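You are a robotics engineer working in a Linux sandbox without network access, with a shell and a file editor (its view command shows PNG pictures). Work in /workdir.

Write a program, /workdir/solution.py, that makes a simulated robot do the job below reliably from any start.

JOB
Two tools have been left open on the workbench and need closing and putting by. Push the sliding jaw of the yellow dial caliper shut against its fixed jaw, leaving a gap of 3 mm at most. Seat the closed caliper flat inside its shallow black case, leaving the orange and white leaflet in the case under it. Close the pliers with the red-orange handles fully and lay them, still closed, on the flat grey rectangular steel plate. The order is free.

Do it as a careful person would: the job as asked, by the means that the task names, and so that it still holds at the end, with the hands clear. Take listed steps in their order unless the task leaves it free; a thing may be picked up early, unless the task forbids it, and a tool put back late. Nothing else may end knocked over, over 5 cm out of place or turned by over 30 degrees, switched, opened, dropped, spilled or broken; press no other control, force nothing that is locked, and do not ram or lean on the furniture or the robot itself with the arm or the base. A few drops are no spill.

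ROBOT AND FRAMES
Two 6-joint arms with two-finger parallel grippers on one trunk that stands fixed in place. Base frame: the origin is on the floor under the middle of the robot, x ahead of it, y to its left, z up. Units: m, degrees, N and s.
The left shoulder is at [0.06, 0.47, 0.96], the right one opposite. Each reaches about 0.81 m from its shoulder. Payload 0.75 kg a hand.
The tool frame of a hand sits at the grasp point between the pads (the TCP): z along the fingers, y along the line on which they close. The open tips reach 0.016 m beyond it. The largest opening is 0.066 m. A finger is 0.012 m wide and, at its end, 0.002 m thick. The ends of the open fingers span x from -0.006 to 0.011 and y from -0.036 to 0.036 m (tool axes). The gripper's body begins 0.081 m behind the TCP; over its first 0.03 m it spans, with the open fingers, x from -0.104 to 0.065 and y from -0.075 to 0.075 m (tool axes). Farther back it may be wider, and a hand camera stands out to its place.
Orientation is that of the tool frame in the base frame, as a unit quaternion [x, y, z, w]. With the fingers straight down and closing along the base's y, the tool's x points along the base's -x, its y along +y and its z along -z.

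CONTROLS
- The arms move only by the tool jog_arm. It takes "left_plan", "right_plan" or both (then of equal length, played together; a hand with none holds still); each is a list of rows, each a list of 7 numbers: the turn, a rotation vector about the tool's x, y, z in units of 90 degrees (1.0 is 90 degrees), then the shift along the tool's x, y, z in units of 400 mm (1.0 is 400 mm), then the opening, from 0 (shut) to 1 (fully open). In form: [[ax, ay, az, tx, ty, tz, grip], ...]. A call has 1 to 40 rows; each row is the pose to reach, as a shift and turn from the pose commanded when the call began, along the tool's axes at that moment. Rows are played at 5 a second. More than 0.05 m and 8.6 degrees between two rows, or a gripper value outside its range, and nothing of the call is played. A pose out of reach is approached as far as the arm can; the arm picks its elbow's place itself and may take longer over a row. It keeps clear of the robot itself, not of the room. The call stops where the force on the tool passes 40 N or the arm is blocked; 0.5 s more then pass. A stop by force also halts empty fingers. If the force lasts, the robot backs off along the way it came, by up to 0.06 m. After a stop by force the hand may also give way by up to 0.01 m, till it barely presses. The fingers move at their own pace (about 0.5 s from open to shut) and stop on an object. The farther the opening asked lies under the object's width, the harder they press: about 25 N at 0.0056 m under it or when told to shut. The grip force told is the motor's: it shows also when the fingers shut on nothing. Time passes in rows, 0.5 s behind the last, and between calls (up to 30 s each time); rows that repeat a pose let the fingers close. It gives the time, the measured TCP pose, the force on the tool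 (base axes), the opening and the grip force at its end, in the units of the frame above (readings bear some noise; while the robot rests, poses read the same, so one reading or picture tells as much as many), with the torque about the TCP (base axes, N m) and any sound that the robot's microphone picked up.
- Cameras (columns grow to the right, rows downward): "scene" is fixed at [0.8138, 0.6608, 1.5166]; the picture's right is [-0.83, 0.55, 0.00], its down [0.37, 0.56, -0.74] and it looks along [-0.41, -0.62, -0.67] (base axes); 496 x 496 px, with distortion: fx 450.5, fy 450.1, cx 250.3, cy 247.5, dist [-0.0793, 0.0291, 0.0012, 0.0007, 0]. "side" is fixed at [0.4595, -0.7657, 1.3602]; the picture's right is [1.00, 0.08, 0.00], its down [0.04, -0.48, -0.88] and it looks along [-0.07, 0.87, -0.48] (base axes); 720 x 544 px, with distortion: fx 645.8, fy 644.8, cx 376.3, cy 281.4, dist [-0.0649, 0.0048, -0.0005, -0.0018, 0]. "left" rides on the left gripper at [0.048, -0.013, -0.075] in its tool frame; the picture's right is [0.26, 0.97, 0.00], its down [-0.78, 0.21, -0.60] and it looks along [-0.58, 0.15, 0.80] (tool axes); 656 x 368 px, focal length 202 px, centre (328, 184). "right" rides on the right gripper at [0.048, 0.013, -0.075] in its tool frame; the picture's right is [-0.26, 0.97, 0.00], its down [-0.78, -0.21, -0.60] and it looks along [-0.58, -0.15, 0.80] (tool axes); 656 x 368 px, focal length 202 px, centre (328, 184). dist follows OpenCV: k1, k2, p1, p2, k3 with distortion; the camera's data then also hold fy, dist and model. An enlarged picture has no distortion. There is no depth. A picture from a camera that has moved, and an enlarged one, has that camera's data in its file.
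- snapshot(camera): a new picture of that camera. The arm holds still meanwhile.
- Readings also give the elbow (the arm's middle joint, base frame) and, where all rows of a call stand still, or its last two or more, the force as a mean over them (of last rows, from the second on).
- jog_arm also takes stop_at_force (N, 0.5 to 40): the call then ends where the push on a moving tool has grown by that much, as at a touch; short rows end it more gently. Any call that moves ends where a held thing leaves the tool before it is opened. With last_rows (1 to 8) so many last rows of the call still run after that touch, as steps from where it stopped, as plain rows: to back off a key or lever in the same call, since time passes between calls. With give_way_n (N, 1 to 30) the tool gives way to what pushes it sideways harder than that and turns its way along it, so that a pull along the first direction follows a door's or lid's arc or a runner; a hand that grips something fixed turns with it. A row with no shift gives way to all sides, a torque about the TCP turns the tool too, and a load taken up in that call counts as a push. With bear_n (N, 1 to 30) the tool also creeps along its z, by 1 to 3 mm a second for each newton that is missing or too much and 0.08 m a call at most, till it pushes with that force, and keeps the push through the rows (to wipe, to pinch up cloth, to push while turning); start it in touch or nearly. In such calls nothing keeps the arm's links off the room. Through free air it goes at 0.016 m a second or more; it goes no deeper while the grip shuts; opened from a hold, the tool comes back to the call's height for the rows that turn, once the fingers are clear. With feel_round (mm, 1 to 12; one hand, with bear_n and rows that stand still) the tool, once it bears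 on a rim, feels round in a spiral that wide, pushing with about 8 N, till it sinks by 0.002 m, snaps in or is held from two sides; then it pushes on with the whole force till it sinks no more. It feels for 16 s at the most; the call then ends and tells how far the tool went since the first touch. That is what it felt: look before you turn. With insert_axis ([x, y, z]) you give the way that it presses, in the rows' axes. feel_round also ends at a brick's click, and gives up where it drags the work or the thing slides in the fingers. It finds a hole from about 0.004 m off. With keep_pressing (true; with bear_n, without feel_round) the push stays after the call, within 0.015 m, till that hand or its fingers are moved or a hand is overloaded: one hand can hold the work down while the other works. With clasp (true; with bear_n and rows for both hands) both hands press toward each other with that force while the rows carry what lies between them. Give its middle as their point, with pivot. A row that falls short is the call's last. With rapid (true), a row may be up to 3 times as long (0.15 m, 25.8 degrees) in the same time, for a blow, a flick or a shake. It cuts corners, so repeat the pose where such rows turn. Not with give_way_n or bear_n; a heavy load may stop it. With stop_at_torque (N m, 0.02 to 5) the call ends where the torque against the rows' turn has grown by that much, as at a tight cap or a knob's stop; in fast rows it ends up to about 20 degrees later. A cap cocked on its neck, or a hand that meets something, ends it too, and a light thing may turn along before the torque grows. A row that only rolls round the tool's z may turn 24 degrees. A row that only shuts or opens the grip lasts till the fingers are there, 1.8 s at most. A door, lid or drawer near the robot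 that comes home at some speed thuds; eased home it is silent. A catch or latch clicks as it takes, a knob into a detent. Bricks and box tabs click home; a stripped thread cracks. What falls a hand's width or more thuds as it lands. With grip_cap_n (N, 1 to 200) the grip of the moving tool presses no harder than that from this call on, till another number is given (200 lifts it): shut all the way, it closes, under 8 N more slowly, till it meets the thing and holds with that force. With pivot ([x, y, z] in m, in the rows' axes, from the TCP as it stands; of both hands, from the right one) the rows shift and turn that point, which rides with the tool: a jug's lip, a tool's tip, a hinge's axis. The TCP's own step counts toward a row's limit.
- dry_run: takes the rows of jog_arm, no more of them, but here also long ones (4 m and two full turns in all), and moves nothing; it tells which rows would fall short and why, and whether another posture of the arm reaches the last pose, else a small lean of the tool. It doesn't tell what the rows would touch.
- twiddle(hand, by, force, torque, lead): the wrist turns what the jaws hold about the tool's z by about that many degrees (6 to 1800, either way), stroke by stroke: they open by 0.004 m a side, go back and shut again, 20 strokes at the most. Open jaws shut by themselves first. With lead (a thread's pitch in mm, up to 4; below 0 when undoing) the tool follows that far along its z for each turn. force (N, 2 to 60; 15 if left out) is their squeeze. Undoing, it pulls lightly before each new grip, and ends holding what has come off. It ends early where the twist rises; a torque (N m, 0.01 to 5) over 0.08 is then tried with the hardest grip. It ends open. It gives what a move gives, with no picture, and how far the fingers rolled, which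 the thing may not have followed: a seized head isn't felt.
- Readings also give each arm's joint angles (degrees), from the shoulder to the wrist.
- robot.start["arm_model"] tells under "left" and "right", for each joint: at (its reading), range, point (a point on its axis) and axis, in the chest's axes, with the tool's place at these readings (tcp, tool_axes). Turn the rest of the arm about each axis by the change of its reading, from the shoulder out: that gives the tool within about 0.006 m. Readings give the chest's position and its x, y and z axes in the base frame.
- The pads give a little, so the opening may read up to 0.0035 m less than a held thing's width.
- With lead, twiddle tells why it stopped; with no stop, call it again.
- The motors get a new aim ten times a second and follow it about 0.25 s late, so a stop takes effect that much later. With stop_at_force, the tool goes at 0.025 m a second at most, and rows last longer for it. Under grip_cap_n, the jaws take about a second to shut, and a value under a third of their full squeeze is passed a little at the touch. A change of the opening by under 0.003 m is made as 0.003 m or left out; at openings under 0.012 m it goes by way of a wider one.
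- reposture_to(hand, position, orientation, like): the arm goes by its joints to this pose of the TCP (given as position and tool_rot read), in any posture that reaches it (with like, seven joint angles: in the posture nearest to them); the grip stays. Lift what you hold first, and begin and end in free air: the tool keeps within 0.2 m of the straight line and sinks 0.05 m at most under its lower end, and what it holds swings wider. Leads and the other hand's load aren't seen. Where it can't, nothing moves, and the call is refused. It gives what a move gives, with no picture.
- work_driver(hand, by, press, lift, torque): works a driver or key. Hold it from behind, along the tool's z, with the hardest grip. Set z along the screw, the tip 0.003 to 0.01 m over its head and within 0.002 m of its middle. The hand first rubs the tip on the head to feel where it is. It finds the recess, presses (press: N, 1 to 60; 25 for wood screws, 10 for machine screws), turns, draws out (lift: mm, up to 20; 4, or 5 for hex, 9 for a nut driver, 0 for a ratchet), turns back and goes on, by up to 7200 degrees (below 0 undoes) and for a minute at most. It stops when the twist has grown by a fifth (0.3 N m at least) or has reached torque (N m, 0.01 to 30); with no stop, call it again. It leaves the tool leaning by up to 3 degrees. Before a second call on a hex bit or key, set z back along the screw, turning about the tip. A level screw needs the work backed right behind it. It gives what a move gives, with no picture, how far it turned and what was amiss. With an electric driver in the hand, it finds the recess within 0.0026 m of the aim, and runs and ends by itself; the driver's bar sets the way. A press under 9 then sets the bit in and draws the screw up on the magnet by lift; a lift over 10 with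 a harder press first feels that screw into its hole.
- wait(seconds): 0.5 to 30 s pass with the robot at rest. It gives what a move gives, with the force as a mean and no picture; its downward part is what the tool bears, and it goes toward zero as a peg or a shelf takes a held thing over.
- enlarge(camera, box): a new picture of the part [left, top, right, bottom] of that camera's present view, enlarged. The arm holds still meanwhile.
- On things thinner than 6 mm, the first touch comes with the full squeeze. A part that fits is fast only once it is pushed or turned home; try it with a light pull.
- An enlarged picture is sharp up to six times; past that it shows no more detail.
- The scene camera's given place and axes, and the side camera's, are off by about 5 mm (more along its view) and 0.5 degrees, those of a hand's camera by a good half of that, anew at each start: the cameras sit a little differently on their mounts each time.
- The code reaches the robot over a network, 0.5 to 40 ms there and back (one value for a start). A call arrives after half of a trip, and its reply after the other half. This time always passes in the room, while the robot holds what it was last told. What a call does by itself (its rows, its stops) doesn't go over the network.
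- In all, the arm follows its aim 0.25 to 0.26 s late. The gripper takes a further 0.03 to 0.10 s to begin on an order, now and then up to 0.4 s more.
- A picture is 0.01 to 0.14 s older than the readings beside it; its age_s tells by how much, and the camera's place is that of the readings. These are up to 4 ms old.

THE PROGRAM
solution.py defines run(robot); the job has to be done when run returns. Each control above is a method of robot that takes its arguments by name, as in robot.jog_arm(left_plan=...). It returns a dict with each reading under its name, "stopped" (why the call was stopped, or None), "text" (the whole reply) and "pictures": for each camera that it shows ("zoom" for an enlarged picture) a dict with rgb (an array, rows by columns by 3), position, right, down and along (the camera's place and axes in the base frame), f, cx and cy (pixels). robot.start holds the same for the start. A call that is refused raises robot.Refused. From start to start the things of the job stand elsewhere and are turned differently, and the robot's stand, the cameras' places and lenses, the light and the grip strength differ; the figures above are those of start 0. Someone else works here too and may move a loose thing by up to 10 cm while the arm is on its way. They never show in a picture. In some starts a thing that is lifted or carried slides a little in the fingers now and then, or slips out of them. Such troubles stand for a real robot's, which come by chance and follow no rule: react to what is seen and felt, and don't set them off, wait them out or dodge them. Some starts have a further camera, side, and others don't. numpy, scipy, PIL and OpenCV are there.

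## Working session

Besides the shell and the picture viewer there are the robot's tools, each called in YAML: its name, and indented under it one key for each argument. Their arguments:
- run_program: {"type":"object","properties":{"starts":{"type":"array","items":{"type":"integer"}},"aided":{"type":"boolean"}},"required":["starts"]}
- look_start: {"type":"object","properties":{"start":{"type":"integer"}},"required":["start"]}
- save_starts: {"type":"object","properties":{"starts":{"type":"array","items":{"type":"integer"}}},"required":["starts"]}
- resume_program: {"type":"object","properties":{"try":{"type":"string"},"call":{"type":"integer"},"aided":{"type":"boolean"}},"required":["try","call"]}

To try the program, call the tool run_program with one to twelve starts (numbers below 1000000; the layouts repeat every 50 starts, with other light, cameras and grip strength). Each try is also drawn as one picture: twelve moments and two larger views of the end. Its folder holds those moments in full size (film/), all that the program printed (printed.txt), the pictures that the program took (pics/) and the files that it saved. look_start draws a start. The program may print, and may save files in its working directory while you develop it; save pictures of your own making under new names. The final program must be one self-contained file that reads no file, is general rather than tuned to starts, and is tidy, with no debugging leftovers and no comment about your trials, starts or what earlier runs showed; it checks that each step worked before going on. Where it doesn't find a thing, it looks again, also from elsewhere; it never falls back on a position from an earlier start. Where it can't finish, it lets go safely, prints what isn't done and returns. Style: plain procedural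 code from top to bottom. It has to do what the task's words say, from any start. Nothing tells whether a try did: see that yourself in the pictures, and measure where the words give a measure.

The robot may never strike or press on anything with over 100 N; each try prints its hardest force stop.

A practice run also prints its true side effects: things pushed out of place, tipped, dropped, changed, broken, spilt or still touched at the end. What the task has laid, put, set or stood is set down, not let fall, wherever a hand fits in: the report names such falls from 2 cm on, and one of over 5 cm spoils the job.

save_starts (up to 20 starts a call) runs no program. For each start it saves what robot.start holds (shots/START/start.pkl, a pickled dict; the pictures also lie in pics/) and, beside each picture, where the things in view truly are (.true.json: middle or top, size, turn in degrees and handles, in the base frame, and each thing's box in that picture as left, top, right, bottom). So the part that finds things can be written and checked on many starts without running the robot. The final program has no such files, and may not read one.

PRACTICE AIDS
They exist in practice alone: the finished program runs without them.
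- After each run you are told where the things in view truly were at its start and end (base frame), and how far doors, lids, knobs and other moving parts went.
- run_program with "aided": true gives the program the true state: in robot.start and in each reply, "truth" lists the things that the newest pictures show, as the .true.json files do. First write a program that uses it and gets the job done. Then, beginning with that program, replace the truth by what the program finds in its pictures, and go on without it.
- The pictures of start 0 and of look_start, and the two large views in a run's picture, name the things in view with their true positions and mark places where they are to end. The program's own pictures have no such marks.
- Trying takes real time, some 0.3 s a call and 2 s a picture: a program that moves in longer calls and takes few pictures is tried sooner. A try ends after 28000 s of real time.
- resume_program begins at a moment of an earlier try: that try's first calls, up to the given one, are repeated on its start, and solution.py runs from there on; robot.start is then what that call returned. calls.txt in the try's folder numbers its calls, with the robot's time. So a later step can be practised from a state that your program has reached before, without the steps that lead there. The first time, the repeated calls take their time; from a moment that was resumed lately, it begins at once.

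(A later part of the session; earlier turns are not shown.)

```bash
cd /workdir && cat src/a_geom.py src/b_models.py src/c_calib.py
```

```text
"""Shut a dial caliper and seat it in its case; shut a pair of pliers and lay them on a steel plate.

The scene camera maps the grain of the bench top. Each hand picture is matched against that map, which
tells where the hand truly is and calibrates the arms and the scene camera as the work goes on.
Things are found by fitting the outlines of simple solid models to the pictures.
Lengths are in metres, angles in degrees, poses are 4 x 4 matrices in the base frame.
"""
import cv2
import numpy as np
from scipy.optimize import least_squares
from scipy.spatial.transform import Rotation

MM = 0.001
BENCH = 0.86                                    # height of the bench top
AREA = (0.18, 0.88, -0.50, 0.56)                # the part of the bench that is looked at: x from, to, y from, to
SIDE = {"left": 1, "right": -1}
UPPER_ARM, FOREARM, WRIST_TO_TCP = 0.3059, 0.300, 0.200
TIPS = np.array([0.0035, 0, 0.016])             # the point between the fingertips, in the tool frame
FULL_OPENING = 0.066
NEAREST = 0.012                                 # solids closer to a camera than this are left out of its view


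# ---------------------------------------------------------------- geometry

def rotation(vector):
    return cv2.Rodrigues(np.radians(np.array(vector, float)))[0]


def rotation_vector(matrix):
    return Rotation.from_matrix(matrix[:3, :3]).as_rotvec(degrees=True)


def frame(position=(0, 0, 0), turn=(0, 0, 0)):
    pose = np.eye(4)
    pose[:3, :3] = rotation(turn)
    pose[:3, 3] = position
    return pose


def displaced(pose, shift=(0, 0, 0), turn=(0, 0, 0)):
    """The pose shifted along, and turned in place about, the base axes."""
    result = pose.copy()
    result[:3, :3] = rotation(turn) @ pose[:3, :3]
    result[:3, 3] += shift
    return result


def raised(pose, height):
    return displaced(pose, (0, 0, height))


def transform(pose, points):
    return np.asarray(points, float) @ pose[:3, :3].T + pose[:3, 3]


def heading(vector):
    return np.degrees(np.arctan2(vector[1], vector[0]))


def wrapped(angle, period=360):
    return (angle + period / 2) % period - period / 2


def flat_pose(x, y, yaw, z=BENCH):
    return frame((x, y, z), (0, 0, yaw))


def tool_pose(tips, yaw, lean=0.0):
    """The fingers point down at `tips`, with the hand camera behind them as seen along `yaw`.

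    A positive lean points the fingers ahead and lowers the camera's side of the hand."""
    return frame(tips, (0, 0, yaw)) @ frame(turn=(0, 180 - lean, 0)) @ frame(-TIPS)


def tips_of(tool):
    return transform(tool, TIPS)


# ---------------------------------------------------------------- cameras

def given_pose(picture):
    pose = np.eye(4)
    pose[:3, :3] = Rotation.from_matrix(np.stack([picture[k] for k in ("right", "down", "along")], 1)).as_matrix()
    pose[:3, 3] = picture["position"]
    return pose


def make_view(picture, pose, hidden=()):
    """A picture with its camera's pose and the solids that hide part of it."""
    lens = np.array([[picture["f"], 0, picture["cx"] - 0.5], [0, picture["f"], picture["cy"] - 0.5], [0, 0, 1]])
    return {"rgb": np.ascontiguousarray(picture["rgb"]), "lens": lens, "pose": pose, "hidden": hidden, "maps": {}}


def project(view, points):
    """Pixels and depths of points."""
    local = (np.asarray(points, float) - view["pose"][:3, 3]) @ view["pose"][:3, :3]
    depth = local[..., 2]
    return (local @ view["lens"].T)[..., :2] / np.maximum(depth, 1e-4)[..., None], depth


def plane_to_picture(lens, pose, z=BENCH):
    """Homography from (x, y) on a level plane to pixels."""
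    return lens @ pose[:3, :3].T @ np.column_stack([(1, 0, 0), (0, 1, 0), np.array([0, 0, z]) - pose[:3, 3]])


def apply_homography(matrix, points):
    mapped = np.asarray(points, float) @ matrix[:, :2].T + matrix[:, 2]
    return mapped[..., :2] / mapped[..., 2:]


def grid_to_plane(area, cell):
    return np.array([[cell, 0, area[0]], [0, cell, area[2]], [0, 0, 1]])


def unwarp(image, homography, size):
    """The image resampled on a grid, and each cell's distance from the image's border (0 outside)."""
    height, width = image.shape[:2]
    columns, rows = np.meshgrid(np.arange(size[0]), np.arange(size[1]))
    mapped = (np.stack([columns, rows], -1) @ homography[:, :2].T + homography[:, 2]).astype(np.float32)
    u, v = np.moveaxis(mapped[..., :2] / np.maximum(mapped[..., 2:], 1e-4), -1, 0)
    inside = np.minimum(np.minimum(u, width - 1 - u), np.minimum(v, height - 1 - v))
    return cv2.remap(image, u, v, cv2.INTER_LINEAR), np.maximum(inside, 0) * (mapped[..., 2] > 0)


def top_view(views, area, cell, z=BENCH):
    """The views blended into one picture from above (columns along x, rows along y), and where it is known."""
    size = (int((area[1] - area[0]) / cell), int((area[3] - area[2]) / cell))
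    total, weight = np.zeros((size[1], size[0], 3), np.float32), np.zeros((size[1], size[0]), np.float32)
    for view in views:
        homography = plane_to_picture(view["lens"], view["pose"], z) @ grid_to_plane(area, cell)
        image, inside = unwarp(view["rgb"], homography, size)
        clear = np.ones(view["rgb"].shape[:2], np.uint8)
        for pixels, depth in (project(view, solid) for solid in view["hidden"]):
            if depth.min() > NEAREST:
                cv2.fillConvexPoly(clear, cv2.convexHull(pixels.astype(np.int32)), 0)
        inside = inside * np.maximum(unwarp(clear, homography, size)[0], 0.01)
        total += image * inside[..., None] ** 2
        weight += inside ** 2
    return total / np.maximum(weight, 1e-6)[..., None], weight > 0


def colour_map(rgb, colour):
    """How strongly each pixel shows one of the models' colours."""
    red, green, blue = np.moveaxis(rgb.astype(np.float32), -1, 0)
    total = red + green + blue + 30
    if colour == "yellow":
        return (green - blue - 0.5 * np.maximum(red - 1.45 * green, 0)) / total * 5
    if colour == "red":
        return (red - green) / total * 2.5
    if colour == "grey":
        return (blue - red) / total * 5 + 0.6 * np.abs(np.log(total / np.percentile(total, 65)))
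    if colour == "white":
        return np.log(total) * 0.6
    return -np.log(total) * 0.6


# ---------------------------------------------------------------- solid models
# A model is a list of (colour, corners of a convex solid), lowest first, in the thing's own frame,
# whose origin lies on the surface that it rests on. The figures in this section are in millimetres.

def prism(outline, low, high):
    return np.array([(x, y, z) for z in (low, high) for x, y in outline], float) * MM


def block(x0, x1, y0, y1, low, high):
    return prism([(x0, y0), (x1, y0), (x1, y1), (x0, y1)], low, high)


def circle(x, y, radius, corners=24):
    angles = np.linspace(0, 2 * np.pi, corners, endpoint=False)
    return np.column_stack([x + radius * np.cos(angles), y + radius * np.sin(angles)])


def caliper_model(gap):
    """x runs along the beam from the fixed jaw to the tail; the jaws point to -y."""
    face = -96.5 + gap / MM
    model = [("yellow", block(x, x + 50.75, 9.3, 25.8, 2.2, 3.9)) for x in np.arange(4) * 50.75 - 96.5]
    return model + [
        ("yellow", block(106.5, 112.2, 9.3, 25.8, 0, 5.7)),
        ("yellow", prism([(-112.5, 32.2), (-96.5, 32.2), (-96.5, -32.2), (-100.6, -32.2), (-112.5, -0.4)], 0, 5.7)),
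        ("yellow", prism([(face, 6.5), (face + 16.3, 6.5), (face + 3.5, -32.2), (face, -32.2)], 0, 5.7)),
        ("plain", block(face, face + 58, 6.5, 28.5, 0.5, 7.5)),
        ("plain", prism(circle(face + 51, 30.5, 6, 8), 1, 7)),
        ("plain", prism(circle(face + 26, 14.6, 20), 7.5, 11.4)),
        ("white", prism(circle(face + 26, 14.6, 18.4), 11.4, 11.5))]


def pliers_model(gap):
    """The origin lies under the pivot, x points to the nose, and `gap` is the angle between the halves."""
    spine = [(-28.5, 8.5, 5.9), (-42, 9.6, 7), (-62, 13.2, 6.2), (-90, 13.3, 6.1), (-112, 10.2, 4.9), (-116, 9.8, 2.7)]
    rings = [np.array([(x, y + radius * c, 6.5 + radius * s) for c, s in circle(0, 0, 1, 12)]) * MM
             for x, y, radius in spine]
    steel, handles = [], []
    for side in (1, -1):
        half = frame(turn=(0, 0, -side * gap / 2)) @ np.diag([1, side, 1, 1])
        jaw = prism([(0, 0), (36.2, 0), (36.2, -3.7), (11.8, -11.4), (0, -11.1)], 3, 10)
        steel += [("plain", transform(half, solid)) for solid in (jaw, block(-29, 0, -3, 10, 2, 11))]
        guard = prism([(-28.3, 8), (-29, 21), (-45.8, 13.7)], 2.3, 10.7)
        handles += [("red", transform(half, solid)) for solid in [*map(np.vstack, zip(rings, rings[1:])), guard]]
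    return steel + handles


def case_model(_):
    corner = circle(0, 0, 8.5, 16)[:5] + (113, 35.5)
    end = np.vstack([corner, corner * (1, -1), [(81, 44), (81, -44)]])
    solids = [block(x, x + 54, -44, 44, 4, 10.7) for x in (-81, -27, 27)]
    solids += [prism(end * (side, 1), 4, 10.7) for side in (1, -1)]
    return [("black", solid) for solid in solids]


def plate_model(_):
    return [("grey", block(x, x + 80, y, y + 55, 5.5, 6)) for x in (-80, 0) for y in (-55, 0)]


def finger_model(opening):
    """The ends of the two fingers in the tool frame."""
    inner = opening / MM / 2
    waist = block(-11.9, 14.2, inner + 2.9, inner + 16.2, -15, -15)
    end = np.vstack([block(-1.3, 8.3, inner, inner + 1.6, 16, 16), waist])
    root = np.vstack([waist, block(-17, 18, inner + 3, inner + 26, -30, -30)])
    return [(colour, solid * (1, side, 1)) for colour, solid in (("black", end), ("hidden", root)) for side in (1, -1)]


MODELS = {"caliper": caliper_model, "pliers": pliers_model, "case": case_model, "plate": plate_model}
DIAL = np.array([-70.5, 14.6, 12]) * MM         # the needle's hub on the shut caliper
DIAL_TURN = 10 * MM                             # the jaw's travel for one turn of the needle
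MIDDLE = {"caliper": np.zeros(3), "pliers": np.array([-0.04, 0, 0])}
TARGET = {"caliper": "case", "pliers": "plate"}
SEAT = {"case": 4.5 * MM, "plate": 6 * MM}      # how high above the bench a thing lies in or on it
ROOM = {"case": (0.1185, 0.041), "plate": (0.080, 0.055)}                # half the length and width of the seat


# ---------------------------------------------------------------- fitting outlines

COLOURS = ("yellow", "white", "red", "black", "grey", "plain", "hidden")
GOOD = 0.78                                     # with this share of its outline on edges, a fit needs no second try


def placed(model, pose):
    return [(colour, transform(pose, corners)) for colour, corners in model]


def all_corners(model):
    return np.vstack([corners for _, corners in model])


def outline_samples(view, model):
    """Points on the visible outlines: their two corners, the share between these, the normal and the colour."""
    height, width = view["rgb"].shape[:2]
    labels = np.full((height, width), 255, np.uint8)
    samples, offset = [], 0
    for colour, corners in model + [("hidden", solid) for solid in view["hidden"]]:
        pixels, depth = project(view, corners)
        offset += len(corners)
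        if depth.min() < NEAREST:
            continue
        hull = cv2.convexHull(pixels.astype(np.float32), returnPoints=False).ravel()
        cv2.fillConvexPoly(labels, np.round(pixels[hull] * 16).astype(np.int32), COLOURS.index(colour), shift=4)
        if colour in ("plain", "hidden"):
            continue
        for first, second in zip(hull, np.roll(hull, -1)):
            edge = pixels[second] - pixels[first]
            length = np.hypot(*edge)
            if length > 1:
                count = int(min(np.ceil(length / 4), 80))
                share = (np.arange(count) + 0.5) / count
                samples.append(np.column_stack([
                    share, np.tile([first + offset - len(corners), second + offset - len(corners),
                                    edge[1] / length, -edge[0] / length, COLOURS.index(colour)], (count, 1))]))
    table = np.vstack(samples) if samples else np.zeros((0, 6))
    found = {"share": table[:, :1], "ends": table[:, 1:3].astype(int), "normal": table[:, 3:5],
             "colour": table[:, 5].astype(int)}
    pixels = sample_pixels(view, found, all_corners(model))
    keep = np.all((pixels > 3) & (pixels < (width - 4, height - 4)), axis=1)
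    for step in (-2, 2):
        u, v = np.clip(np.round(pixels + step * found["normal"]), 0, (width - 1, height - 1)).astype(int).T
        same = labels[v, u] == found["colour"]
        keep &= same if step < 0 else ~same & (labels[v, u] != COLOURS.index("hidden"))
    return {key: value[keep] for key, value in found.items()}


def sample_pixels(view, samples, corners):
    ends = corners[samples["ends"]]
    return project(view, ends[:, 0] + samples["share"] * (ends[:, 1] - ends[:, 0]))[0]


def nearest_edges(view, samples, pixels, reach):
    """How far along its normal each sample's colour ends, and how clear that edge is (0 to 1)."""
    steps = np.arange(-np.ceil(reach) - 2, np.ceil(reach) + 2.1, 0.5)
    line = (pixels[:, None] + steps[None, :, None] * samples["normal"][:, None]).astype(np.float32)
    profile = np.zeros(line.shape[:2], np.float32)
    for index in np.unique(samples["colour"]):
        colour, chosen = COLOURS[index], samples["colour"] == index
        if colour not in view["maps"]:
            view["maps"][colour] = colour_map(cv2.GaussianBlur(view["rgb"].astype(np.float32), (0, 0), 0.7), colour)
        profile[chosen] = cv2.remap(view["maps"][colour], line[chosen, :, 0], line[chosen, :, 1], cv2.INTER_LINEAR,
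                                    borderMode=cv2.BORDER_REPLICATE)
    fall, steps = profile[:, :-4] - profile[:, 4:], steps[2:-2]
    before, middle, after = fall[:, :-2], fall[:, 1:-1], fall[:, 2:]
    merit = np.sqrt(np.clip(middle, 0, None)) * ((middle >= before) & (middle > after))
    best = np.argmax(merit * np.exp(-0.5 * (steps[1:-1] / reach) ** 2), axis=1)
    before, middle, after, merit = (a[np.arange(len(best)), best] for a in (before, middle, after, merit))
    between = np.clip(0.5 * (before - after) / np.minimum(before - 2 * middle + after, -1e-6), -0.5, 0.5)
    return steps[1:-1][best] + 0.5 * between, np.clip(middle / 0.06 - 1, 0, 1) * (merit > 0)


def fit_outlines(views, build, spread, search):
    """Fit the values of `build` (0 at first, expected within `spread`) to the views.

    Returns the values, the share of the visible outline that lies on edges, and that outline's length."""
    spread = np.array(spread, float)
    values = np.zeros(len(spread))
    share = length = 0.0
    reaches = [search] + [r for r in (12 * MM, 8 * MM, 5 * MM, 3 * MM, 2 * MM) if r < search] + [1.2 * MM] * 3
    for reach in reaches:
        model = build(values * spread)
        corners = all_corners(model)
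        nudged = [all_corners(build((values + 0.01 * unit) * spread)) for unit in np.eye(len(spread))]
        slopes, misses, weights, scales, sizes = [], [], [], [], []
        for view in views:
            samples = outline_samples(view, model)
            if len(samples["share"]) == 0:
                continue
            pixels = sample_pixels(view, samples, corners)
            pixel_size = project(view, corners[samples["ends"][:, 0]])[1] / view["lens"][0, 0]
            reach_pixels = np.clip(reach / np.median(pixel_size), 2.0, 40)
            miss, weight = nearest_edges(view, samples, pixels, reach_pixels)
            slopes.append(np.column_stack([((sample_pixels(view, samples, other) - pixels) * samples["normal"]).sum(1)
                                           for other in nudged]) / 0.01)
            misses.append(miss)
            weights.append(weight)
            scales.append(np.full(len(miss), reach_pixels / 3))
            sizes.append(pixel_size)
        if not slopes:
            return values * spread, 0.0, 0.0
        slope, miss, weight, scale, size = map(np.concatenate, (slopes, misses, weights, scales, sizes))
        step = np.zeros(len(spread))
        for widen in (3, 2, 1.5, 1, 1, 1):
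            trust = 0.3 * weight / (1 + ((miss - slope @ step) / (scale * widen)) ** 2) ** 2 / scale ** 2
            step = np.linalg.solve(slope.T * trust @ slope + np.eye(len(spread)), slope.T @ (trust * miss) - values)
        values += step
        share = np.mean(weight * (np.abs(miss - slope @ step) < np.maximum(1.2, 1.2 * MM / size)))
        length = 4 * size.sum()
    return values * spread, share, length


def fit_model(views, name, guess, search, loose, gap_spread):
    free = [5 * MM, 6, 6] if loose else [1e-6] * 3

    def pose_of(values):
        return displaced(guess["pose"], values[[0, 1, 4]], values[[5, 6, 2]])

    values, share, length = fit_outlines(
        views, lambda v: placed(MODELS[name](guess["gap"] + v[3]), pose_of(v)),
        [0.02, 0.02, 10, gap_spread] + free, search)
    return {"pose": pose_of(values), "gap": guess["gap"] + values[3], "share": share, "length": length}


def read_dial(view, caliper):
    """The gap that the dial's needle shows, but for whole turns. None if the needle isn't clear."""
    rays = np.array([circle(0, 0, radius, 120)[:, ::-1] for radius in np.linspace(4, 11, 15)]) * MM
    rays = np.dstack([rays, np.zeros(rays.shape[:2])]) + DIAL + (caliper["gap"], 0, 0)
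    pixels = project(view, transform(caliper["pose"], rays))[0].astype(np.float32)
    light = cv2.remap(view["rgb"].astype(np.float32).mean(-1), pixels, None, cv2.INTER_LINEAR).mean(0) + 1
    darkness = 1 - light / np.minimum(np.roll(light, 8), np.roll(light, -8))
    needle = np.argmax(darkness)
    rivals = np.roll(darkness, -needle)[8:-8]
    return needle / 120 * DIAL_TURN if darkness[needle] > max(0.08, 2.5 * rivals.max()) else None


def fit_thing(views, name, guess, search, loose=False):
    """Fit a thing that lies as guessed or, if `loose`, at any height and slant. A caliper's gap is read off its dial."""
    thing = fit_model(views, name, guess, search, loose, {"caliper": 0.03, "pliers": 15}.get(name, 1e-6))
    reading = read_dial(views[0], thing) if name == "caliper" and thing["share"] > 0.4 else None
    if reading is None:
        return thing
    gaps = [gap for gap in reading + DIAL_TURN * np.arange(-1, 14) if gap > -MM and abs(gap - thing["gap"]) < 14 * MM]
    fits = [fit_model(views, name, {"pose": thing["pose"] @ frame((thing["gap"] - gap, 0, 0)), "gap": gap},
                      3 * MM, loose, 1e-6) for gap in gaps]
    return max(fits, key=lambda fit: fit["share"] - 4 * abs(fit["gap"] - guess["gap"]), default=thing)


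def fit_loosely(views, name, guess):
    """Fit a thing at any height and slant, starting from poses round the guess till one of them fits well."""
    chance = np.random.default_rng(0)
    best = fit_thing(views, name, guess, 8 * MM, loose=True)
    for _ in range(40):
        if best["share"] > GOOD:
            break
        start = best if best["share"] > 0.4 and chance.random() < 0.5 else guess
        pose = start["pose"] @ frame(chance.normal(0, (8 * MM, 5 * MM, 6 * MM)), chance.normal(0, (7, 9, 6)))
        thing = fit_thing(views, name, dict(start, pose=pose), 8 * MM, loose=True)
        if thing["share"] > best["share"] + 0.02 and thing["length"] > 0.6 * best["length"]:
            best = thing
    return best


# ---------------------------------------------------------------- where the hands truly are
# The errors are: shift and turn of the scene camera (6), then for each arm the offsets of its joints (6)
# and the shift and turn of its hand (6). The play of a hand (6) is what is left over in its last picture.

ERROR_SPREAD = np.array([8 * MM] * 3 + [0.6] * 3 + ([0.7, 0.7, 0.8, 2, 2, 3] + [2.5 * MM] * 3 + [0.7] * 3) * 2)
PLAY_SPREAD = np.array([0.7 * MM] * 3 + [0.15] * 3)
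MAP_CELL = 0.7 * MM
PATCH = 18                                      # half the width of a matched patch of grain, in cells


def read_pose(reading, hand):
    pose = frame(reading[hand + "_position"])
    pose[:3, :3] = Rotation.from_quat(reading[hand + "_tool_rot"]).as_matrix()
    return pose


def joint_motions(job, hand):
    """Shift of the TCP and turn of the tool per degree of each joint, as the arm stands."""
    model, angles = job["arm_model"][hand], job["reading"][hand + "_joint angles"]
    chain, tcp, motions = frame(job["reading"]["chest position"]), job["reading"][hand + "_position"], []
    for joint in (0, 1, 3, 4, 5, 6):
        axis, point = np.array(model["axis"][joint]), np.array(model["point"][joint])
        along = chain[:3, :3] @ axis
        motions.append(np.r_[np.radians(np.cross(along, tcp - transform(chain, point))), along])
        chain = chain @ frame(point, axis * (angles[joint] - model["at"][joint])) @ frame(-point)
    return np.array(motions)


def corrected_tool(pose, motions, hand, errors, play):
    own = errors[6:18] if hand == "left" else errors[18:30]
    change = own[:6] @ motions + play
    return displaced(pose @ frame(own[6:9], own[9:]), change[:3], change[3:])


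def true_tool(job, hand):
    return corrected_tool(read_pose(job["reading"], hand), joint_motions(job, hand), hand, job["errors"],
                          job["play"][hand])


def true_scene_pose(job, errors):
    return displaced(job["scene_pose"], errors[:3], errors[3:6])


def finger_shadows(opening):
    """Solids in the tool frame that cover the fingers generously."""
    inner = opening / MM / 2 - 0.5
    finger = np.vstack([block(-3, 10, inner, inner + 4, 17, 17), block(-15, 17, inner + 2, inner + 21, -20, -20)])
    root = np.vstack([block(-15, 17, inner + 2, inner + 21, -20, -20), block(-23, 22, inner + 3, inner + 50, -42, -42)])
    knuckle = block(-36, 14, inner + 3, inner + 60, -40, -72)
    return [solid * (1, side, 1) for solid in (finger, root, knuckle) for side in (1, -1)]


def hand_view(job, hand, picture):
    tool = true_tool(job, hand)
    hidden = [transform(tool, solid) for solid in finger_shadows(job["reading"][hand + "_opening"])]
    return make_view(picture, tool @ job["mount"][hand], hidden)


def calibrate_mount(job, hand, picture):
    """Set the hand camera's place from where it sees the open fingertips."""
    view = make_view(picture, job["mount"][hand])
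    fingers = finger_model(job["reading"][hand + "_opening"])
    shift, share, _ = fit_outlines([view], lambda v: placed(fingers, frame(v)), [5 * MM] * 3, 12 * MM)
    if share > 0.6:
        job["mount"][hand] = displaced(job["mount"][hand], -shift)
    return share > 0.6


def grain(image):
    grey = np.log(image.astype(np.float32).mean(-1) + 5)
    return np.clip(cv2.GaussianBlur(grey, (0, 0), 1) - cv2.GaussianBlur(grey, (0, 0), 5), -0.05, 0.05)


def looks_like_wood(image):
    red, green, blue = np.moveaxis(cv2.GaussianBlur(image.astype(np.float32), (0, 0), 1.5) + 3, -1, 0)
    return (red > 55) & (blue > 0.33 * red) & (blue < 0.92 * red) & (green > 0.6 * red)


def map_to_bench(job, errors):
    """Homography from the cells of the grain map to true places on the bench."""
    given, true = (plane_to_picture(np.eye(3), pose) for pose in (job["scene_pose"], true_scene_pose(job, errors)))
    return np.linalg.solve(true, given) @ grid_to_plane(AREA, MAP_CELL)


def match_grain(job, view, search):
    """Cells of the grain map and the pixels of the view that show the same spots."""
    homography = plane_to_picture(view["lens"], view["pose"]) @ map_to_bench(job, job["errors"])
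    height, width = job["grain"].shape
    image, inside = unwarp(view["rgb"], homography, (width, height))
    usable = cv2.erode((looks_like_wood(image) & (inside > 1)).astype(np.uint8), np.ones((2 * PATCH + 5,) * 2))
    seen, border = grain(image), PATCH + search
    cells = np.array([(u, v) for u in range(border, width - border, 12) for v in range(border, height - border, 12)
                      if usable[v, u]]).reshape(-1, 2)
    distance = np.linalg.norm(apply_homography(map_to_bench(job, job["errors"]), cells) - view["pose"][:2, 3], axis=1)
    cells = cells[distance < 2 * (view["pose"][2, 3] - BENCH)]
    pairs = []
    for u, v in cells[::len(cells) // 200 + 1]:
        scores = cv2.matchTemplate(job["grain"][v - border:v + border + 1, u - border:u + border + 1],
                                   seen[v - PATCH:v + PATCH + 1, u - PATCH:u + PATCH + 1], cv2.TM_CCOEFF_NORMED)
        _, best, _, (i, j) = cv2.minMaxLoc(scores)
        if best > 0.4 and 0 < min(i, j) and max(i, j) < 2 * search:
            fine = [0.5 * (a - b) / min(a - 2 * best + b, -1e-6)
                    for a, b in (scores[j, [i - 1, i + 1]], scores[[j - 1, j + 1], i])]
            pairs.append((u, v, u + i - search + fine[0], v + j - search + fine[1]))
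    pairs = np.array(pairs, float).reshape(-1, 4)
    if len(pairs) >= 15:
        _, agree = cv2.findHomography(pairs[:, :2].copy(), pairs[:, 2:].copy(), cv2.RANSAC, 1 + search / 25)
        if agree is not None and agree.sum() >= max(15, 0.35 * len(pairs)):
            pairs = pairs[agree.ravel() > 0]
            return pairs[:, 2:], apply_homography(homography, pairs[:, :2])
    return None


def locate_hand(job, hand, picture):
    """Improve the errors and the hand's play by a picture of its camera. Tells whether the grain matched."""
    pose, motions = read_pose(job["reading"], hand), joint_motions(job, hand)
    before, information = job["errors"], job["information"]
    root, values = np.linalg.cholesky(information).T, np.zeros(36)
    job["play"][hand] = np.zeros(6)
    matched = False
    for search in (20 if job["fixes"][hand] > 2 else 55, 4):
        view = hand_view(job, hand, picture)
        match = match_grain(job, view, search)
        if match is None:
            break
        cells, pixels = match

        def misses(v):
            errors = before + v[:30] * ERROR_SPREAD
            camera = corrected_tool(pose, motions, hand, errors, v[30:] * PLAY_SPREAD) @ job["mount"][hand]
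            expected = apply_homography(plane_to_picture(view["lens"], camera) @ map_to_bench(job, errors), cells)
            miss = (expected - pixels).ravel()
            miss = miss / (1 + (miss / 1.5) ** 2) ** 0.25 * min(2.0, 10 / np.sqrt(len(cells)))
            return np.r_[root @ v[:30], v[30:], miss]

        result = least_squares(misses, values, method="lm", max_nfev=1200)
        values, matched = result.x, True
        job["errors"], job["play"][hand] = before + values[:30] * ERROR_SPREAD, values[30:] * PLAY_SPREAD
        job["information"] = np.linalg.inv(np.linalg.inv(result.jac.T @ result.jac)[:30, :30])
    job["fixes"][hand] += matched
    return matched
```

```bash
cd /workdir && cat src/d_find.py src/e_move.py src/f_look.py
```

```text
# ---------------------------------------------------------------- finding things on the bench

SEARCH_CELL = 2 * MM
GAPS = {"caliper": (0.06, 0.03, 0.0), "pliers": (30, 15, 0), "case": (0,), "plate": (0,)}
SURE = {"caliper": 0.6, "pliers": 0.6, "case": 0.5, "plate": 0.5}       # share of an outline that has to match


def blurred(image, cells):
    return cv2.GaussianBlur(image.astype(np.float32), (0, 0), cells)


def likeness(image, known, name):
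    """Two maps from 0 to 1: how much each cell of a top view looks like the thing, and like what may lie round it."""
    wood = np.median(image[known & looks_like_wood(image)], axis=0)

    def above_wood(colour, full):
        return np.clip((colour_map(image, colour) - colour_map(wood, colour)) / full, 0, 1) * known

    if name in ("caliper", "pliers"):
        like = above_wood("yellow", 0.4) if name == "caliper" else above_wood("red", 0.7)
        return like, 1 - like
    orange, dark = above_wood("red", 0.25), above_wood("black", 0.5)
    if name == "case":
        near_leaflet = np.clip(cv2.blur(cv2.erode(orange, np.ones((5, 5))), (131, 131)) / 0.004, 0, 1)
        return dark * near_leaflet, (1 - dark) * known
    red, _, blue = np.moveaxis((image + 4) / (wood + 4), -1, 0)
    bluer = np.log(blue / red)
    mottling = np.clip(np.abs(blurred(bluer, 0.8) - blurred(bluer, 3)) / 0.015, 0, 1)
    mottled = cv2.morphologyEx(np.clip(blurred(mottling, 2.5) / 0.3 - 0.8, 0, 1), cv2.MORPH_OPEN, np.ones((9, 9)))
    grey = np.clip(blurred(bluer, 2) / 0.12 - 0.3, 0, 1) * np.clip(2.6 - 3 * blurred(bluer, 2), 0, 1)
    like = mottled * grey * np.clip(red / 0.12 - 1.5, 0, 1) * known
    unlike_wood = np.maximum.reduce([np.clip(bluer / 0.25, 0, 1), orange, above_wood("black", 0.7), ~known])
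    return like, 1 - np.maximum(like, 0.5 * unlike_wood)


def stencils(name, gap, yaw):
    """Weights for the mean over the thing (of the case: its rim) and for the mean over a band round it."""
    half = int(0.14 / SEARCH_CELL)
    shape, body = np.zeros((2, 2 * half + 1, 2 * half + 1), np.uint8)
    for colour, corners in placed(MODELS[name](gap), flat_pose(0, 0, yaw)):
        hull = cv2.convexHull(np.round((corners[:, :2] / SEARCH_CELL + half) * 16).astype(np.int32))
        cv2.fillConvexPoly(shape, hull, int(colour not in ("plain", "white")), shift=4)
        cv2.fillConvexPoly(body, hull, 1, shift=4)
    band = cv2.dilate(body, np.ones((11, 11))) > cv2.dilate(shape, np.ones((3, 3)))
    if name == "case":
        shape = shape > cv2.erode(shape, np.ones((7, 7)))
    return shape / shape.sum(), band / band.sum()


def likely_places(views, name, count=4):
    """The best few guesses at where a thing lies."""
    image, known = top_view(views, AREA, SEARCH_CELL, BENCH + 6 * MM)
    if not np.any(known & looks_like_wood(image)):
        return []
    maps, found = np.float32(likeness(image, known, name)), []
    for gap in GAPS[name]:
        for yaw in np.arange(0, 180 if name in ("case", "plate") else 360, 4.0):
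            on, beside = (cv2.filter2D(layer, -1, weights, borderType=cv2.BORDER_CONSTANT)
                          for layer, weights in zip(maps, stencils(name, gap, yaw)))
            scores = on + beside - 1
            for _ in range(2):
                _, score, _, cell = cv2.minMaxLoc(scores)
                cv2.circle(scores, cell, 25, 0, -1)
                x, y = apply_homography(grid_to_plane(AREA, SEARCH_CELL), cell)
                found.append({"pose": flat_pose(x, y, yaw), "gap": gap, "score": score})
    best = []
    for guess in sorted(found, key=lambda g: -g["score"]):
        if len(best) < count and guess["score"] > 0.12 and not any(alike(guess, other, name) for other in best):
            best.append(guess)
    return best


def alike(one, other, name, distance=0.015, angle=15):
    period = 180 if name in ("case", "plate") else 360
    return (np.linalg.norm((one["pose"] - other["pose"])[:2, 3]) < distance
            and abs(wrapped(heading(one["pose"][:, 0]) - heading(other["pose"][:, 0]), period)) < angle)


# ---------------------------------------------------------------- moving the arms

EASY_SPAN, LONGEST_SPAN = 0.56, 0.598           # from shoulder to wrist; the elbow is straight at 0.606


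def shoulder_of(hand):
    return np.array([0.06, 0.47 * SIDE[hand], 0.96])


def posture(hand, tool):
    """For a pose of the tool: the wrist's distance and bearing from the shoulder, its pitch and its roll."""
    wrist = transform(tool, (0, 0, -WRIST_TO_TCP)) - shoulder_of(hand)
    span = np.linalg.norm(wrist)
    bend = np.arccos(np.clip((span ** 2 + FOREARM ** 2 - UPPER_ARM ** 2) / (2 * span * FOREARM), -1, 1))
    forearm = rotation((0, 0, heading(wrist))) @ rotation((0, np.degrees(bend - np.arcsin(wrist[2] / span)), 0))
    turn = forearm.T @ tool[:3, :3] @ rotation((0, -90, 0))
    roll = np.degrees(np.arctan2(turn[0, 1], turn[0, 2]))
    return span, heading(wrist), np.degrees(np.arccos(np.clip(turn[0, 0], -1, 1))), roll


def strain(hand, tool):
    """About 0 for an easy pose, 1 for one at the limits of the arm, and soon much more beyond them."""
    span, _, pitch, roll = posture(hand, tool)
    shares = np.array([(span - 0.50) / 0.095, (0.30 - span) / 0.06, (pitch - 100) / 18, (35 - pitch) / 20,
                       (abs(roll) - 140) / 25])
    return np.sum(np.maximum(shares, 0) ** 3 + 30 * np.maximum(shares - 1, 0))


def yaw_change(hand, start, end):
    """The turn about the vertical from one pose to another, the way round that the wrist's roll allows."""
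    (_, bearing0, _, roll0), (_, bearing1, _, roll1) = posture(hand, start), posture(hand, end)
    rough = (bearing1 - roll1) - (bearing0 - roll0)
    return rough + wrapped(heading(end[:, 1]) - heading(start[:, 1]) - rough)


def play_rows(job, hand, poses, openings):
    """One call of jog_arm through these commanded poses. Tells whether it ran to its end."""
    steps = [np.linalg.inv(job["aim"][hand]) @ pose for pose in poses]
    rows = [[*map(float, rotation_vector(step) / 90), *map(float, step[:3, 3] / 0.4), float(opening / FULL_OPENING)]
            for step, opening in zip(steps, openings)]
    job["reading"] = job["robot"].jog_arm(**{hand + "_plan": rows})
    job["aim"][hand] = read_pose(job["reading"], hand) if job["reading"]["stopped"] else poses[-1]
    job["opening"][hand] = openings[-1]
    return not job["reading"]["stopped"]


def poses_between(hand, start, end, step, turn_step):
    """Poses of the tool after `start` and up to `end`, with the fingertips on a straight line."""
    yaw = yaw_change(hand, start, end)
    rest = rotation_vector(rotation((0, 0, -yaw)) @ end[:3, :3] @ start[:3, :3].T)
    shift = tips_of(end) - tips_of(start)
    count = int(max(np.linalg.norm(shift) / step, (abs(yaw) + np.linalg.norm(rest)) / turn_step)) + 1
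    return [nudged(nudged(start, turn=share * rest), share * shift, (0, 0, share * yaw))
            for share in np.arange(1, count + 1) / count]


def command(job, hand, aim, step=0.03):
    """Take the commanded pose to `aim`. Tells whether nothing stopped the arm."""
    poses = poses_between(hand, job["aim"][hand], aim, step, 7)
    return all(play_rows(job, hand, poses[k:k + 20], [job["opening"][hand]] * 20) for k in range(0, len(poses), 20))


def difference(pose, target):
    """Shift of the fingertips and turn, in base axes, from one pose of the tool to another."""
    return tips_of(target) - tips_of(pose), rotation_vector(target[:3, :3] @ pose[:3, :3].T)


def nudged(tool, shift=(0, 0, 0), turn=(0, 0, 0)):
    """The pose of the tool shifted along the base axes and turned about its fingertips."""
    return displaced(tool @ frame(TIPS), shift, turn) @ frame(-TIPS)


def within_reach(hand, tool, longest=LONGEST_SPAN):
    """The pose, drawn back toward the shoulder as far as the arm needs it."""
    while posture(hand, tool)[0] > longest:
        tool = displaced(tool, rotation((0, 0, posture(hand, tool)[1])) @ (-0.5 * MM, 0, 0))
    return tool


def on_way_down(hand, tool):
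    """A far pose drawn back, so that the arm can come down from it without moving its nearly straight elbow."""
    span = posture(hand, raised(tool, BENCH + 8 * MM - tips_of(tool)[2]))[0]
    return within_reach(hand, tool, np.clip(span, EASY_SPAN, LONGEST_SPAN))


def go_to(job, hand, target, step=0.03):
    """Command the pose that is read when the hand truly is at `target`."""
    misreading = difference(true_tool(job, hand), read_pose(job["reading"], hand))
    return command(job, hand, on_way_down(hand, nudged(target, *misreading)), step)


def shift_by(job, hand, shift, step=0.03):
    return command(job, hand, displaced(job["aim"][hand], shift), step)


def steer_to(job, hand, target, step=0.008, gain=1.0):
    """Move the commanded pose by what the hand lacks to `target`, so that the joints' friction stays allowed for."""
    shift, turn = difference(true_tool(job, hand), target)
    return command(job, hand, nudged(job["aim"][hand], shift * (gain, gain, 1), turn * gain), step)


def height_of(job, hand):
    return tips_of(true_tool(job, hand))[2] - BENCH


def height_over(job, hand, target):
    return difference(target, true_tool(job, hand))[0][2]


def distance_beside(job, hand, target):
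    """How far the hand is from the line on which it would come down to `target`."""
    over = on_way_down(hand, raised(target, height_over(job, hand, target)))
    return np.hypot(*difference(over, true_tool(job, hand))[0][:2])


def sink(job, hand, target, down_to=-10 * MM):
    """Sink in short steps, keeping over `target`, till the hand rests on something or is `down_to` above the target.

    Returns how far above the target it has stopped."""
    resting = 0
    for count in range(40):
        above = height_over(job, hand, target)
        borne = job["reading"][hand + "_wrist_force"][2] > (8 if above < 6 * MM else 15)
        if above < down_to or resting >= (2 if borne else 10 if above < 6 * MM else 16):
            break
        astray = 12 * MM < above < 30 * MM and count < 8 and distance_beside(job, hand, target) > 2.5 * MM
        step = 1 * MM if astray else np.clip(above / 3, 2.2 * MM, 9 * MM)
        steer_to(job, hand, on_way_down(hand, raised(target, above - step)), gain=0.2 if resting else 0.7)
        st(job, hand, '  sink', target)
        resting = resting + 1 if step > 2 * MM and above - height_over(job, hand, target) < 0.7 * MM else 0
    return height_over(job, hand, target)


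def set_opening(job, hand, opening, rows=1):
    """Move the fingers, in as many rows as given."""
    start = np.clip(job["reading"][hand + "_opening"], 0, FULL_OPENING)
    openings = [*np.linspace(start, opening, rows + 1)[1:], opening]
    return play_rows(job, hand, [job["aim"][hand]] * len(openings), openings)


def rise_to(job, hand, height, step=0.02):
    """Up, till the fingertips are about so high above the bench."""
    for _ in range(3):
        missing = height - height_of(job, hand)
        if missing > 4 * MM:
            lag = job["aim"][hand][2, 3] - read_pose(job["reading"], hand)[2, 3]
            command(job, hand, within_reach(hand, raised(job["aim"][hand], missing + max(0.012 - lag, 0))), step)


def park(job, hand):
    """Take the hand up and back, out of the cameras' view of the bench."""
    rise_to(job, hand, 0.10)
    go_to(job, hand, tool_pose((0.15, 0.21 * SIDE[hand], BENCH + 0.19), -30 * SIDE[hand]), step=0.04)


# ---------------------------------------------------------------- looking

# x, y, height, yaw and lean of the left hand; the right one's are mirrored
CALIBRATION_POSES = [(0.42, 0.17, 0.15, -20, 20), (0.38, 0.10, 0.12, -100, 15),
                     (0.40, 0.22, 0.11, 60, 10), (0.46, 0.14, 0.10, -40, 25)]


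def arm_shadows(job):
    """Solids that cover both hands and forearms."""
    solids = []
    for hand in SIDE:
        tool = true_tool(job, hand)
        body = [block(-104, 65, -75, 75, -81, -111), block(-45, 75, -45, 45, -50, -230)]
        solids += [transform(tool, solid) for solid in finger_shadows(job["reading"][hand + "_opening"]) + body]
        joints = transform(tool, (0, 0, -WRIST_TO_TCP)), job["reading"][hand + "_elbow"]
        solids.append(np.vstack([block(-30, 30, -30, 30, -30, 30) + joint for joint in joints]))
    return solids


def zoom_picture(job, centre, half):
    """An enlarged picture of the scene camera round a place on the bench, or None if it is out of view."""
    whole = job["robot"].start["pictures"]["scene"]
    corners = block(-half / MM, half / MM, -half / MM, half / MM, 0, 0) + (centre[0], centre[1], BENCH)
    pixels, _ = project(make_view(whole, true_scene_pose(job, job["errors"])), corners)
    size = whole["rgb"].shape[1::-1]
    low, high = (np.clip(corner, 0, size).astype(int).tolist() for corner in (pixels.min(0), pixels.max(0)))
    if min(high[0] - low[0], high[1] - low[1]) < 20:
        return None
    return job["robot"].enlarge(camera="scene", box=low + high)["pictures"]["zoom"]


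def scene_views(job, centres, half=0.13):
    pictures = [zoom_picture(job, centre, half) for centre in centres]
    return [make_view(picture, true_scene_pose(job, job["errors"]), arm_shadows(job)) for picture in pictures if picture]


def overview(job):
    return scene_views(job, [(0.5, -0.2), (0.5, 0.25)], 0.27)


def look_by_hand(job, hand):
    """A view of the hand's camera, which also tells where the hand truly is."""
    job["reading"] = job["robot"].wait(seconds=0.5)
    picture = job["robot"].snapshot(camera=hand)["pictures"][hand]
    locate_hand(job, hand, picture)
    return hand_view(job, hand, picture)


def is_sure(name, thing):
    return thing["share"] > SURE[name] and thing["length"] > 0.15


def levelled(job, name, thing):
    """The thing laid level: on its target if its middle is over that, else on the bench."""
    pose, height = thing["pose"], BENCH
    target = job["seen"].get(TARGET.get(name))
    if target and np.all(np.abs(transform(np.linalg.inv(target["pose"]) @ pose, MIDDLE[name])[:2]) < ROOM[TARGET[name]]):
        height += SEAT[TARGET[name]]
    return dict(thing, pose=flat_pose(pose[0, 3], pose[1, 3], heading(pose[:, 0]), height))


def fit_lying(job, views, name, guess):
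    """Fit a thing that lies level, or else one that is propped up on something."""
    thing = fit_thing(views, name, levelled(job, name, guess), 8 * MM)
    if name in TARGET and thing["share"] < GOOD:
        propped = fit_loosely(views, name, guess)
        thing = fit_thing(views, name, levelled(job, name, propped), 8 * MM)
        if propped["share"] > thing["share"] + 0.1:
            return dict(propped, propped=True)
    return thing


def views_from_above(job):
    """The bench as both hands' cameras see it from high up."""
    views = []
    for hand, side in SIDE.items():
        go_to(job, hand, tool_pose((0.40, 0.20 * side, BENCH + 0.19), 0, -10), step=0.04)
        views.append(look_by_hand(job, hand))
        park(job, hand)
    return views


def likeliest(job, views, name):
    """The best fit at the places where the thing seems to lie and where it was last seen, or None."""
    guesses = likely_places(views, name) + ([dict(job["seen"][name], score=0.5)] if name in job["seen"] else [])
    fits = [dict(guess, **fit_thing(views, name, levelled(job, name, guess), 12 * MM)) for guess in guesses]
    for f in fits: say('   cand', name, f['score'], show(f))
    return max(fits, key=lambda thing: thing["share"] + thing["score"], default=None)


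def find(job, name, wide_views):
    """Find a thing with the scene camera or, failing that, with the hands' cameras. None if neither shows it."""
    for by_hands in (False, True):
        views = views_from_above(job) if by_hands else []
        thing = likeliest(job, views or wide_views, name)
        if thing:
            thing = fit_lying(job, views + scene_views(job, [thing["pose"][:3, 3]]), name, thing)
            say('find', name, show(thing)); tt(job, name)
            if is_sure(name, thing):
                job["seen"][name] = thing
                return thing
    return None


def new_job(robot):
    """All that is known so far: the last reading, the calibration, and what was last commanded and seen."""
    start = robot.start
    job = {"robot": robot, "reading": start, "arm_model": start["arm_model"],
           "errors": np.zeros(30), "information": np.eye(30), "scene_pose": given_pose(start["pictures"]["scene"]),
           "aim": {}, "opening": {}, "mount": {}, "play": {}, "fixes": {},
           "seen": {}, "laid": {}, "faults": dict.fromkeys(TARGET, "not begun")}
    for hand in SIDE:
        job["aim"][hand], job["opening"][hand] = read_pose(start, hand), FULL_OPENING
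        job["mount"][hand] = np.linalg.inv(job["aim"][hand]) @ given_pose(start["pictures"][hand])
        job["play"][hand], job["fixes"][hand] = np.zeros(6), 0
    return job


def calibrate(job):
    """Clear the view, map the bench's grain and show it to both hands' cameras. Tells whether both recognised it."""
    for hand in SIDE:
        park(job, hand)
    tiles = [(x, y) for x in (0.38, 0.62) for y in (-0.28, -0.05, 0.18, 0.38)]
    job["grain"] = grain(top_view(scene_views(job, tiles, 0.14), AREA, MAP_CELL)[0])
    for hand, side in SIDE.items():
        mounted = calibrate_mount(job, hand, job["robot"].start["pictures"][hand])
        for x, y, height, yaw, lean in CALIBRATION_POSES * 2:
            if job["fixes"][hand] < len(CALIBRATION_POSES):
                go_to(job, hand, tool_pose((x, y * side, BENCH + height), yaw * side, lean), step=0.04)
                look_by_hand(job, hand)
                mounted = mounted or calibrate_mount(job, hand, job["robot"].snapshot(camera=hand)["pictures"][hand])
        say('calibrated', hand, mounted, job['fixes'][hand])
        park(job, hand)
    return min(job["fixes"].values()) > 0
```

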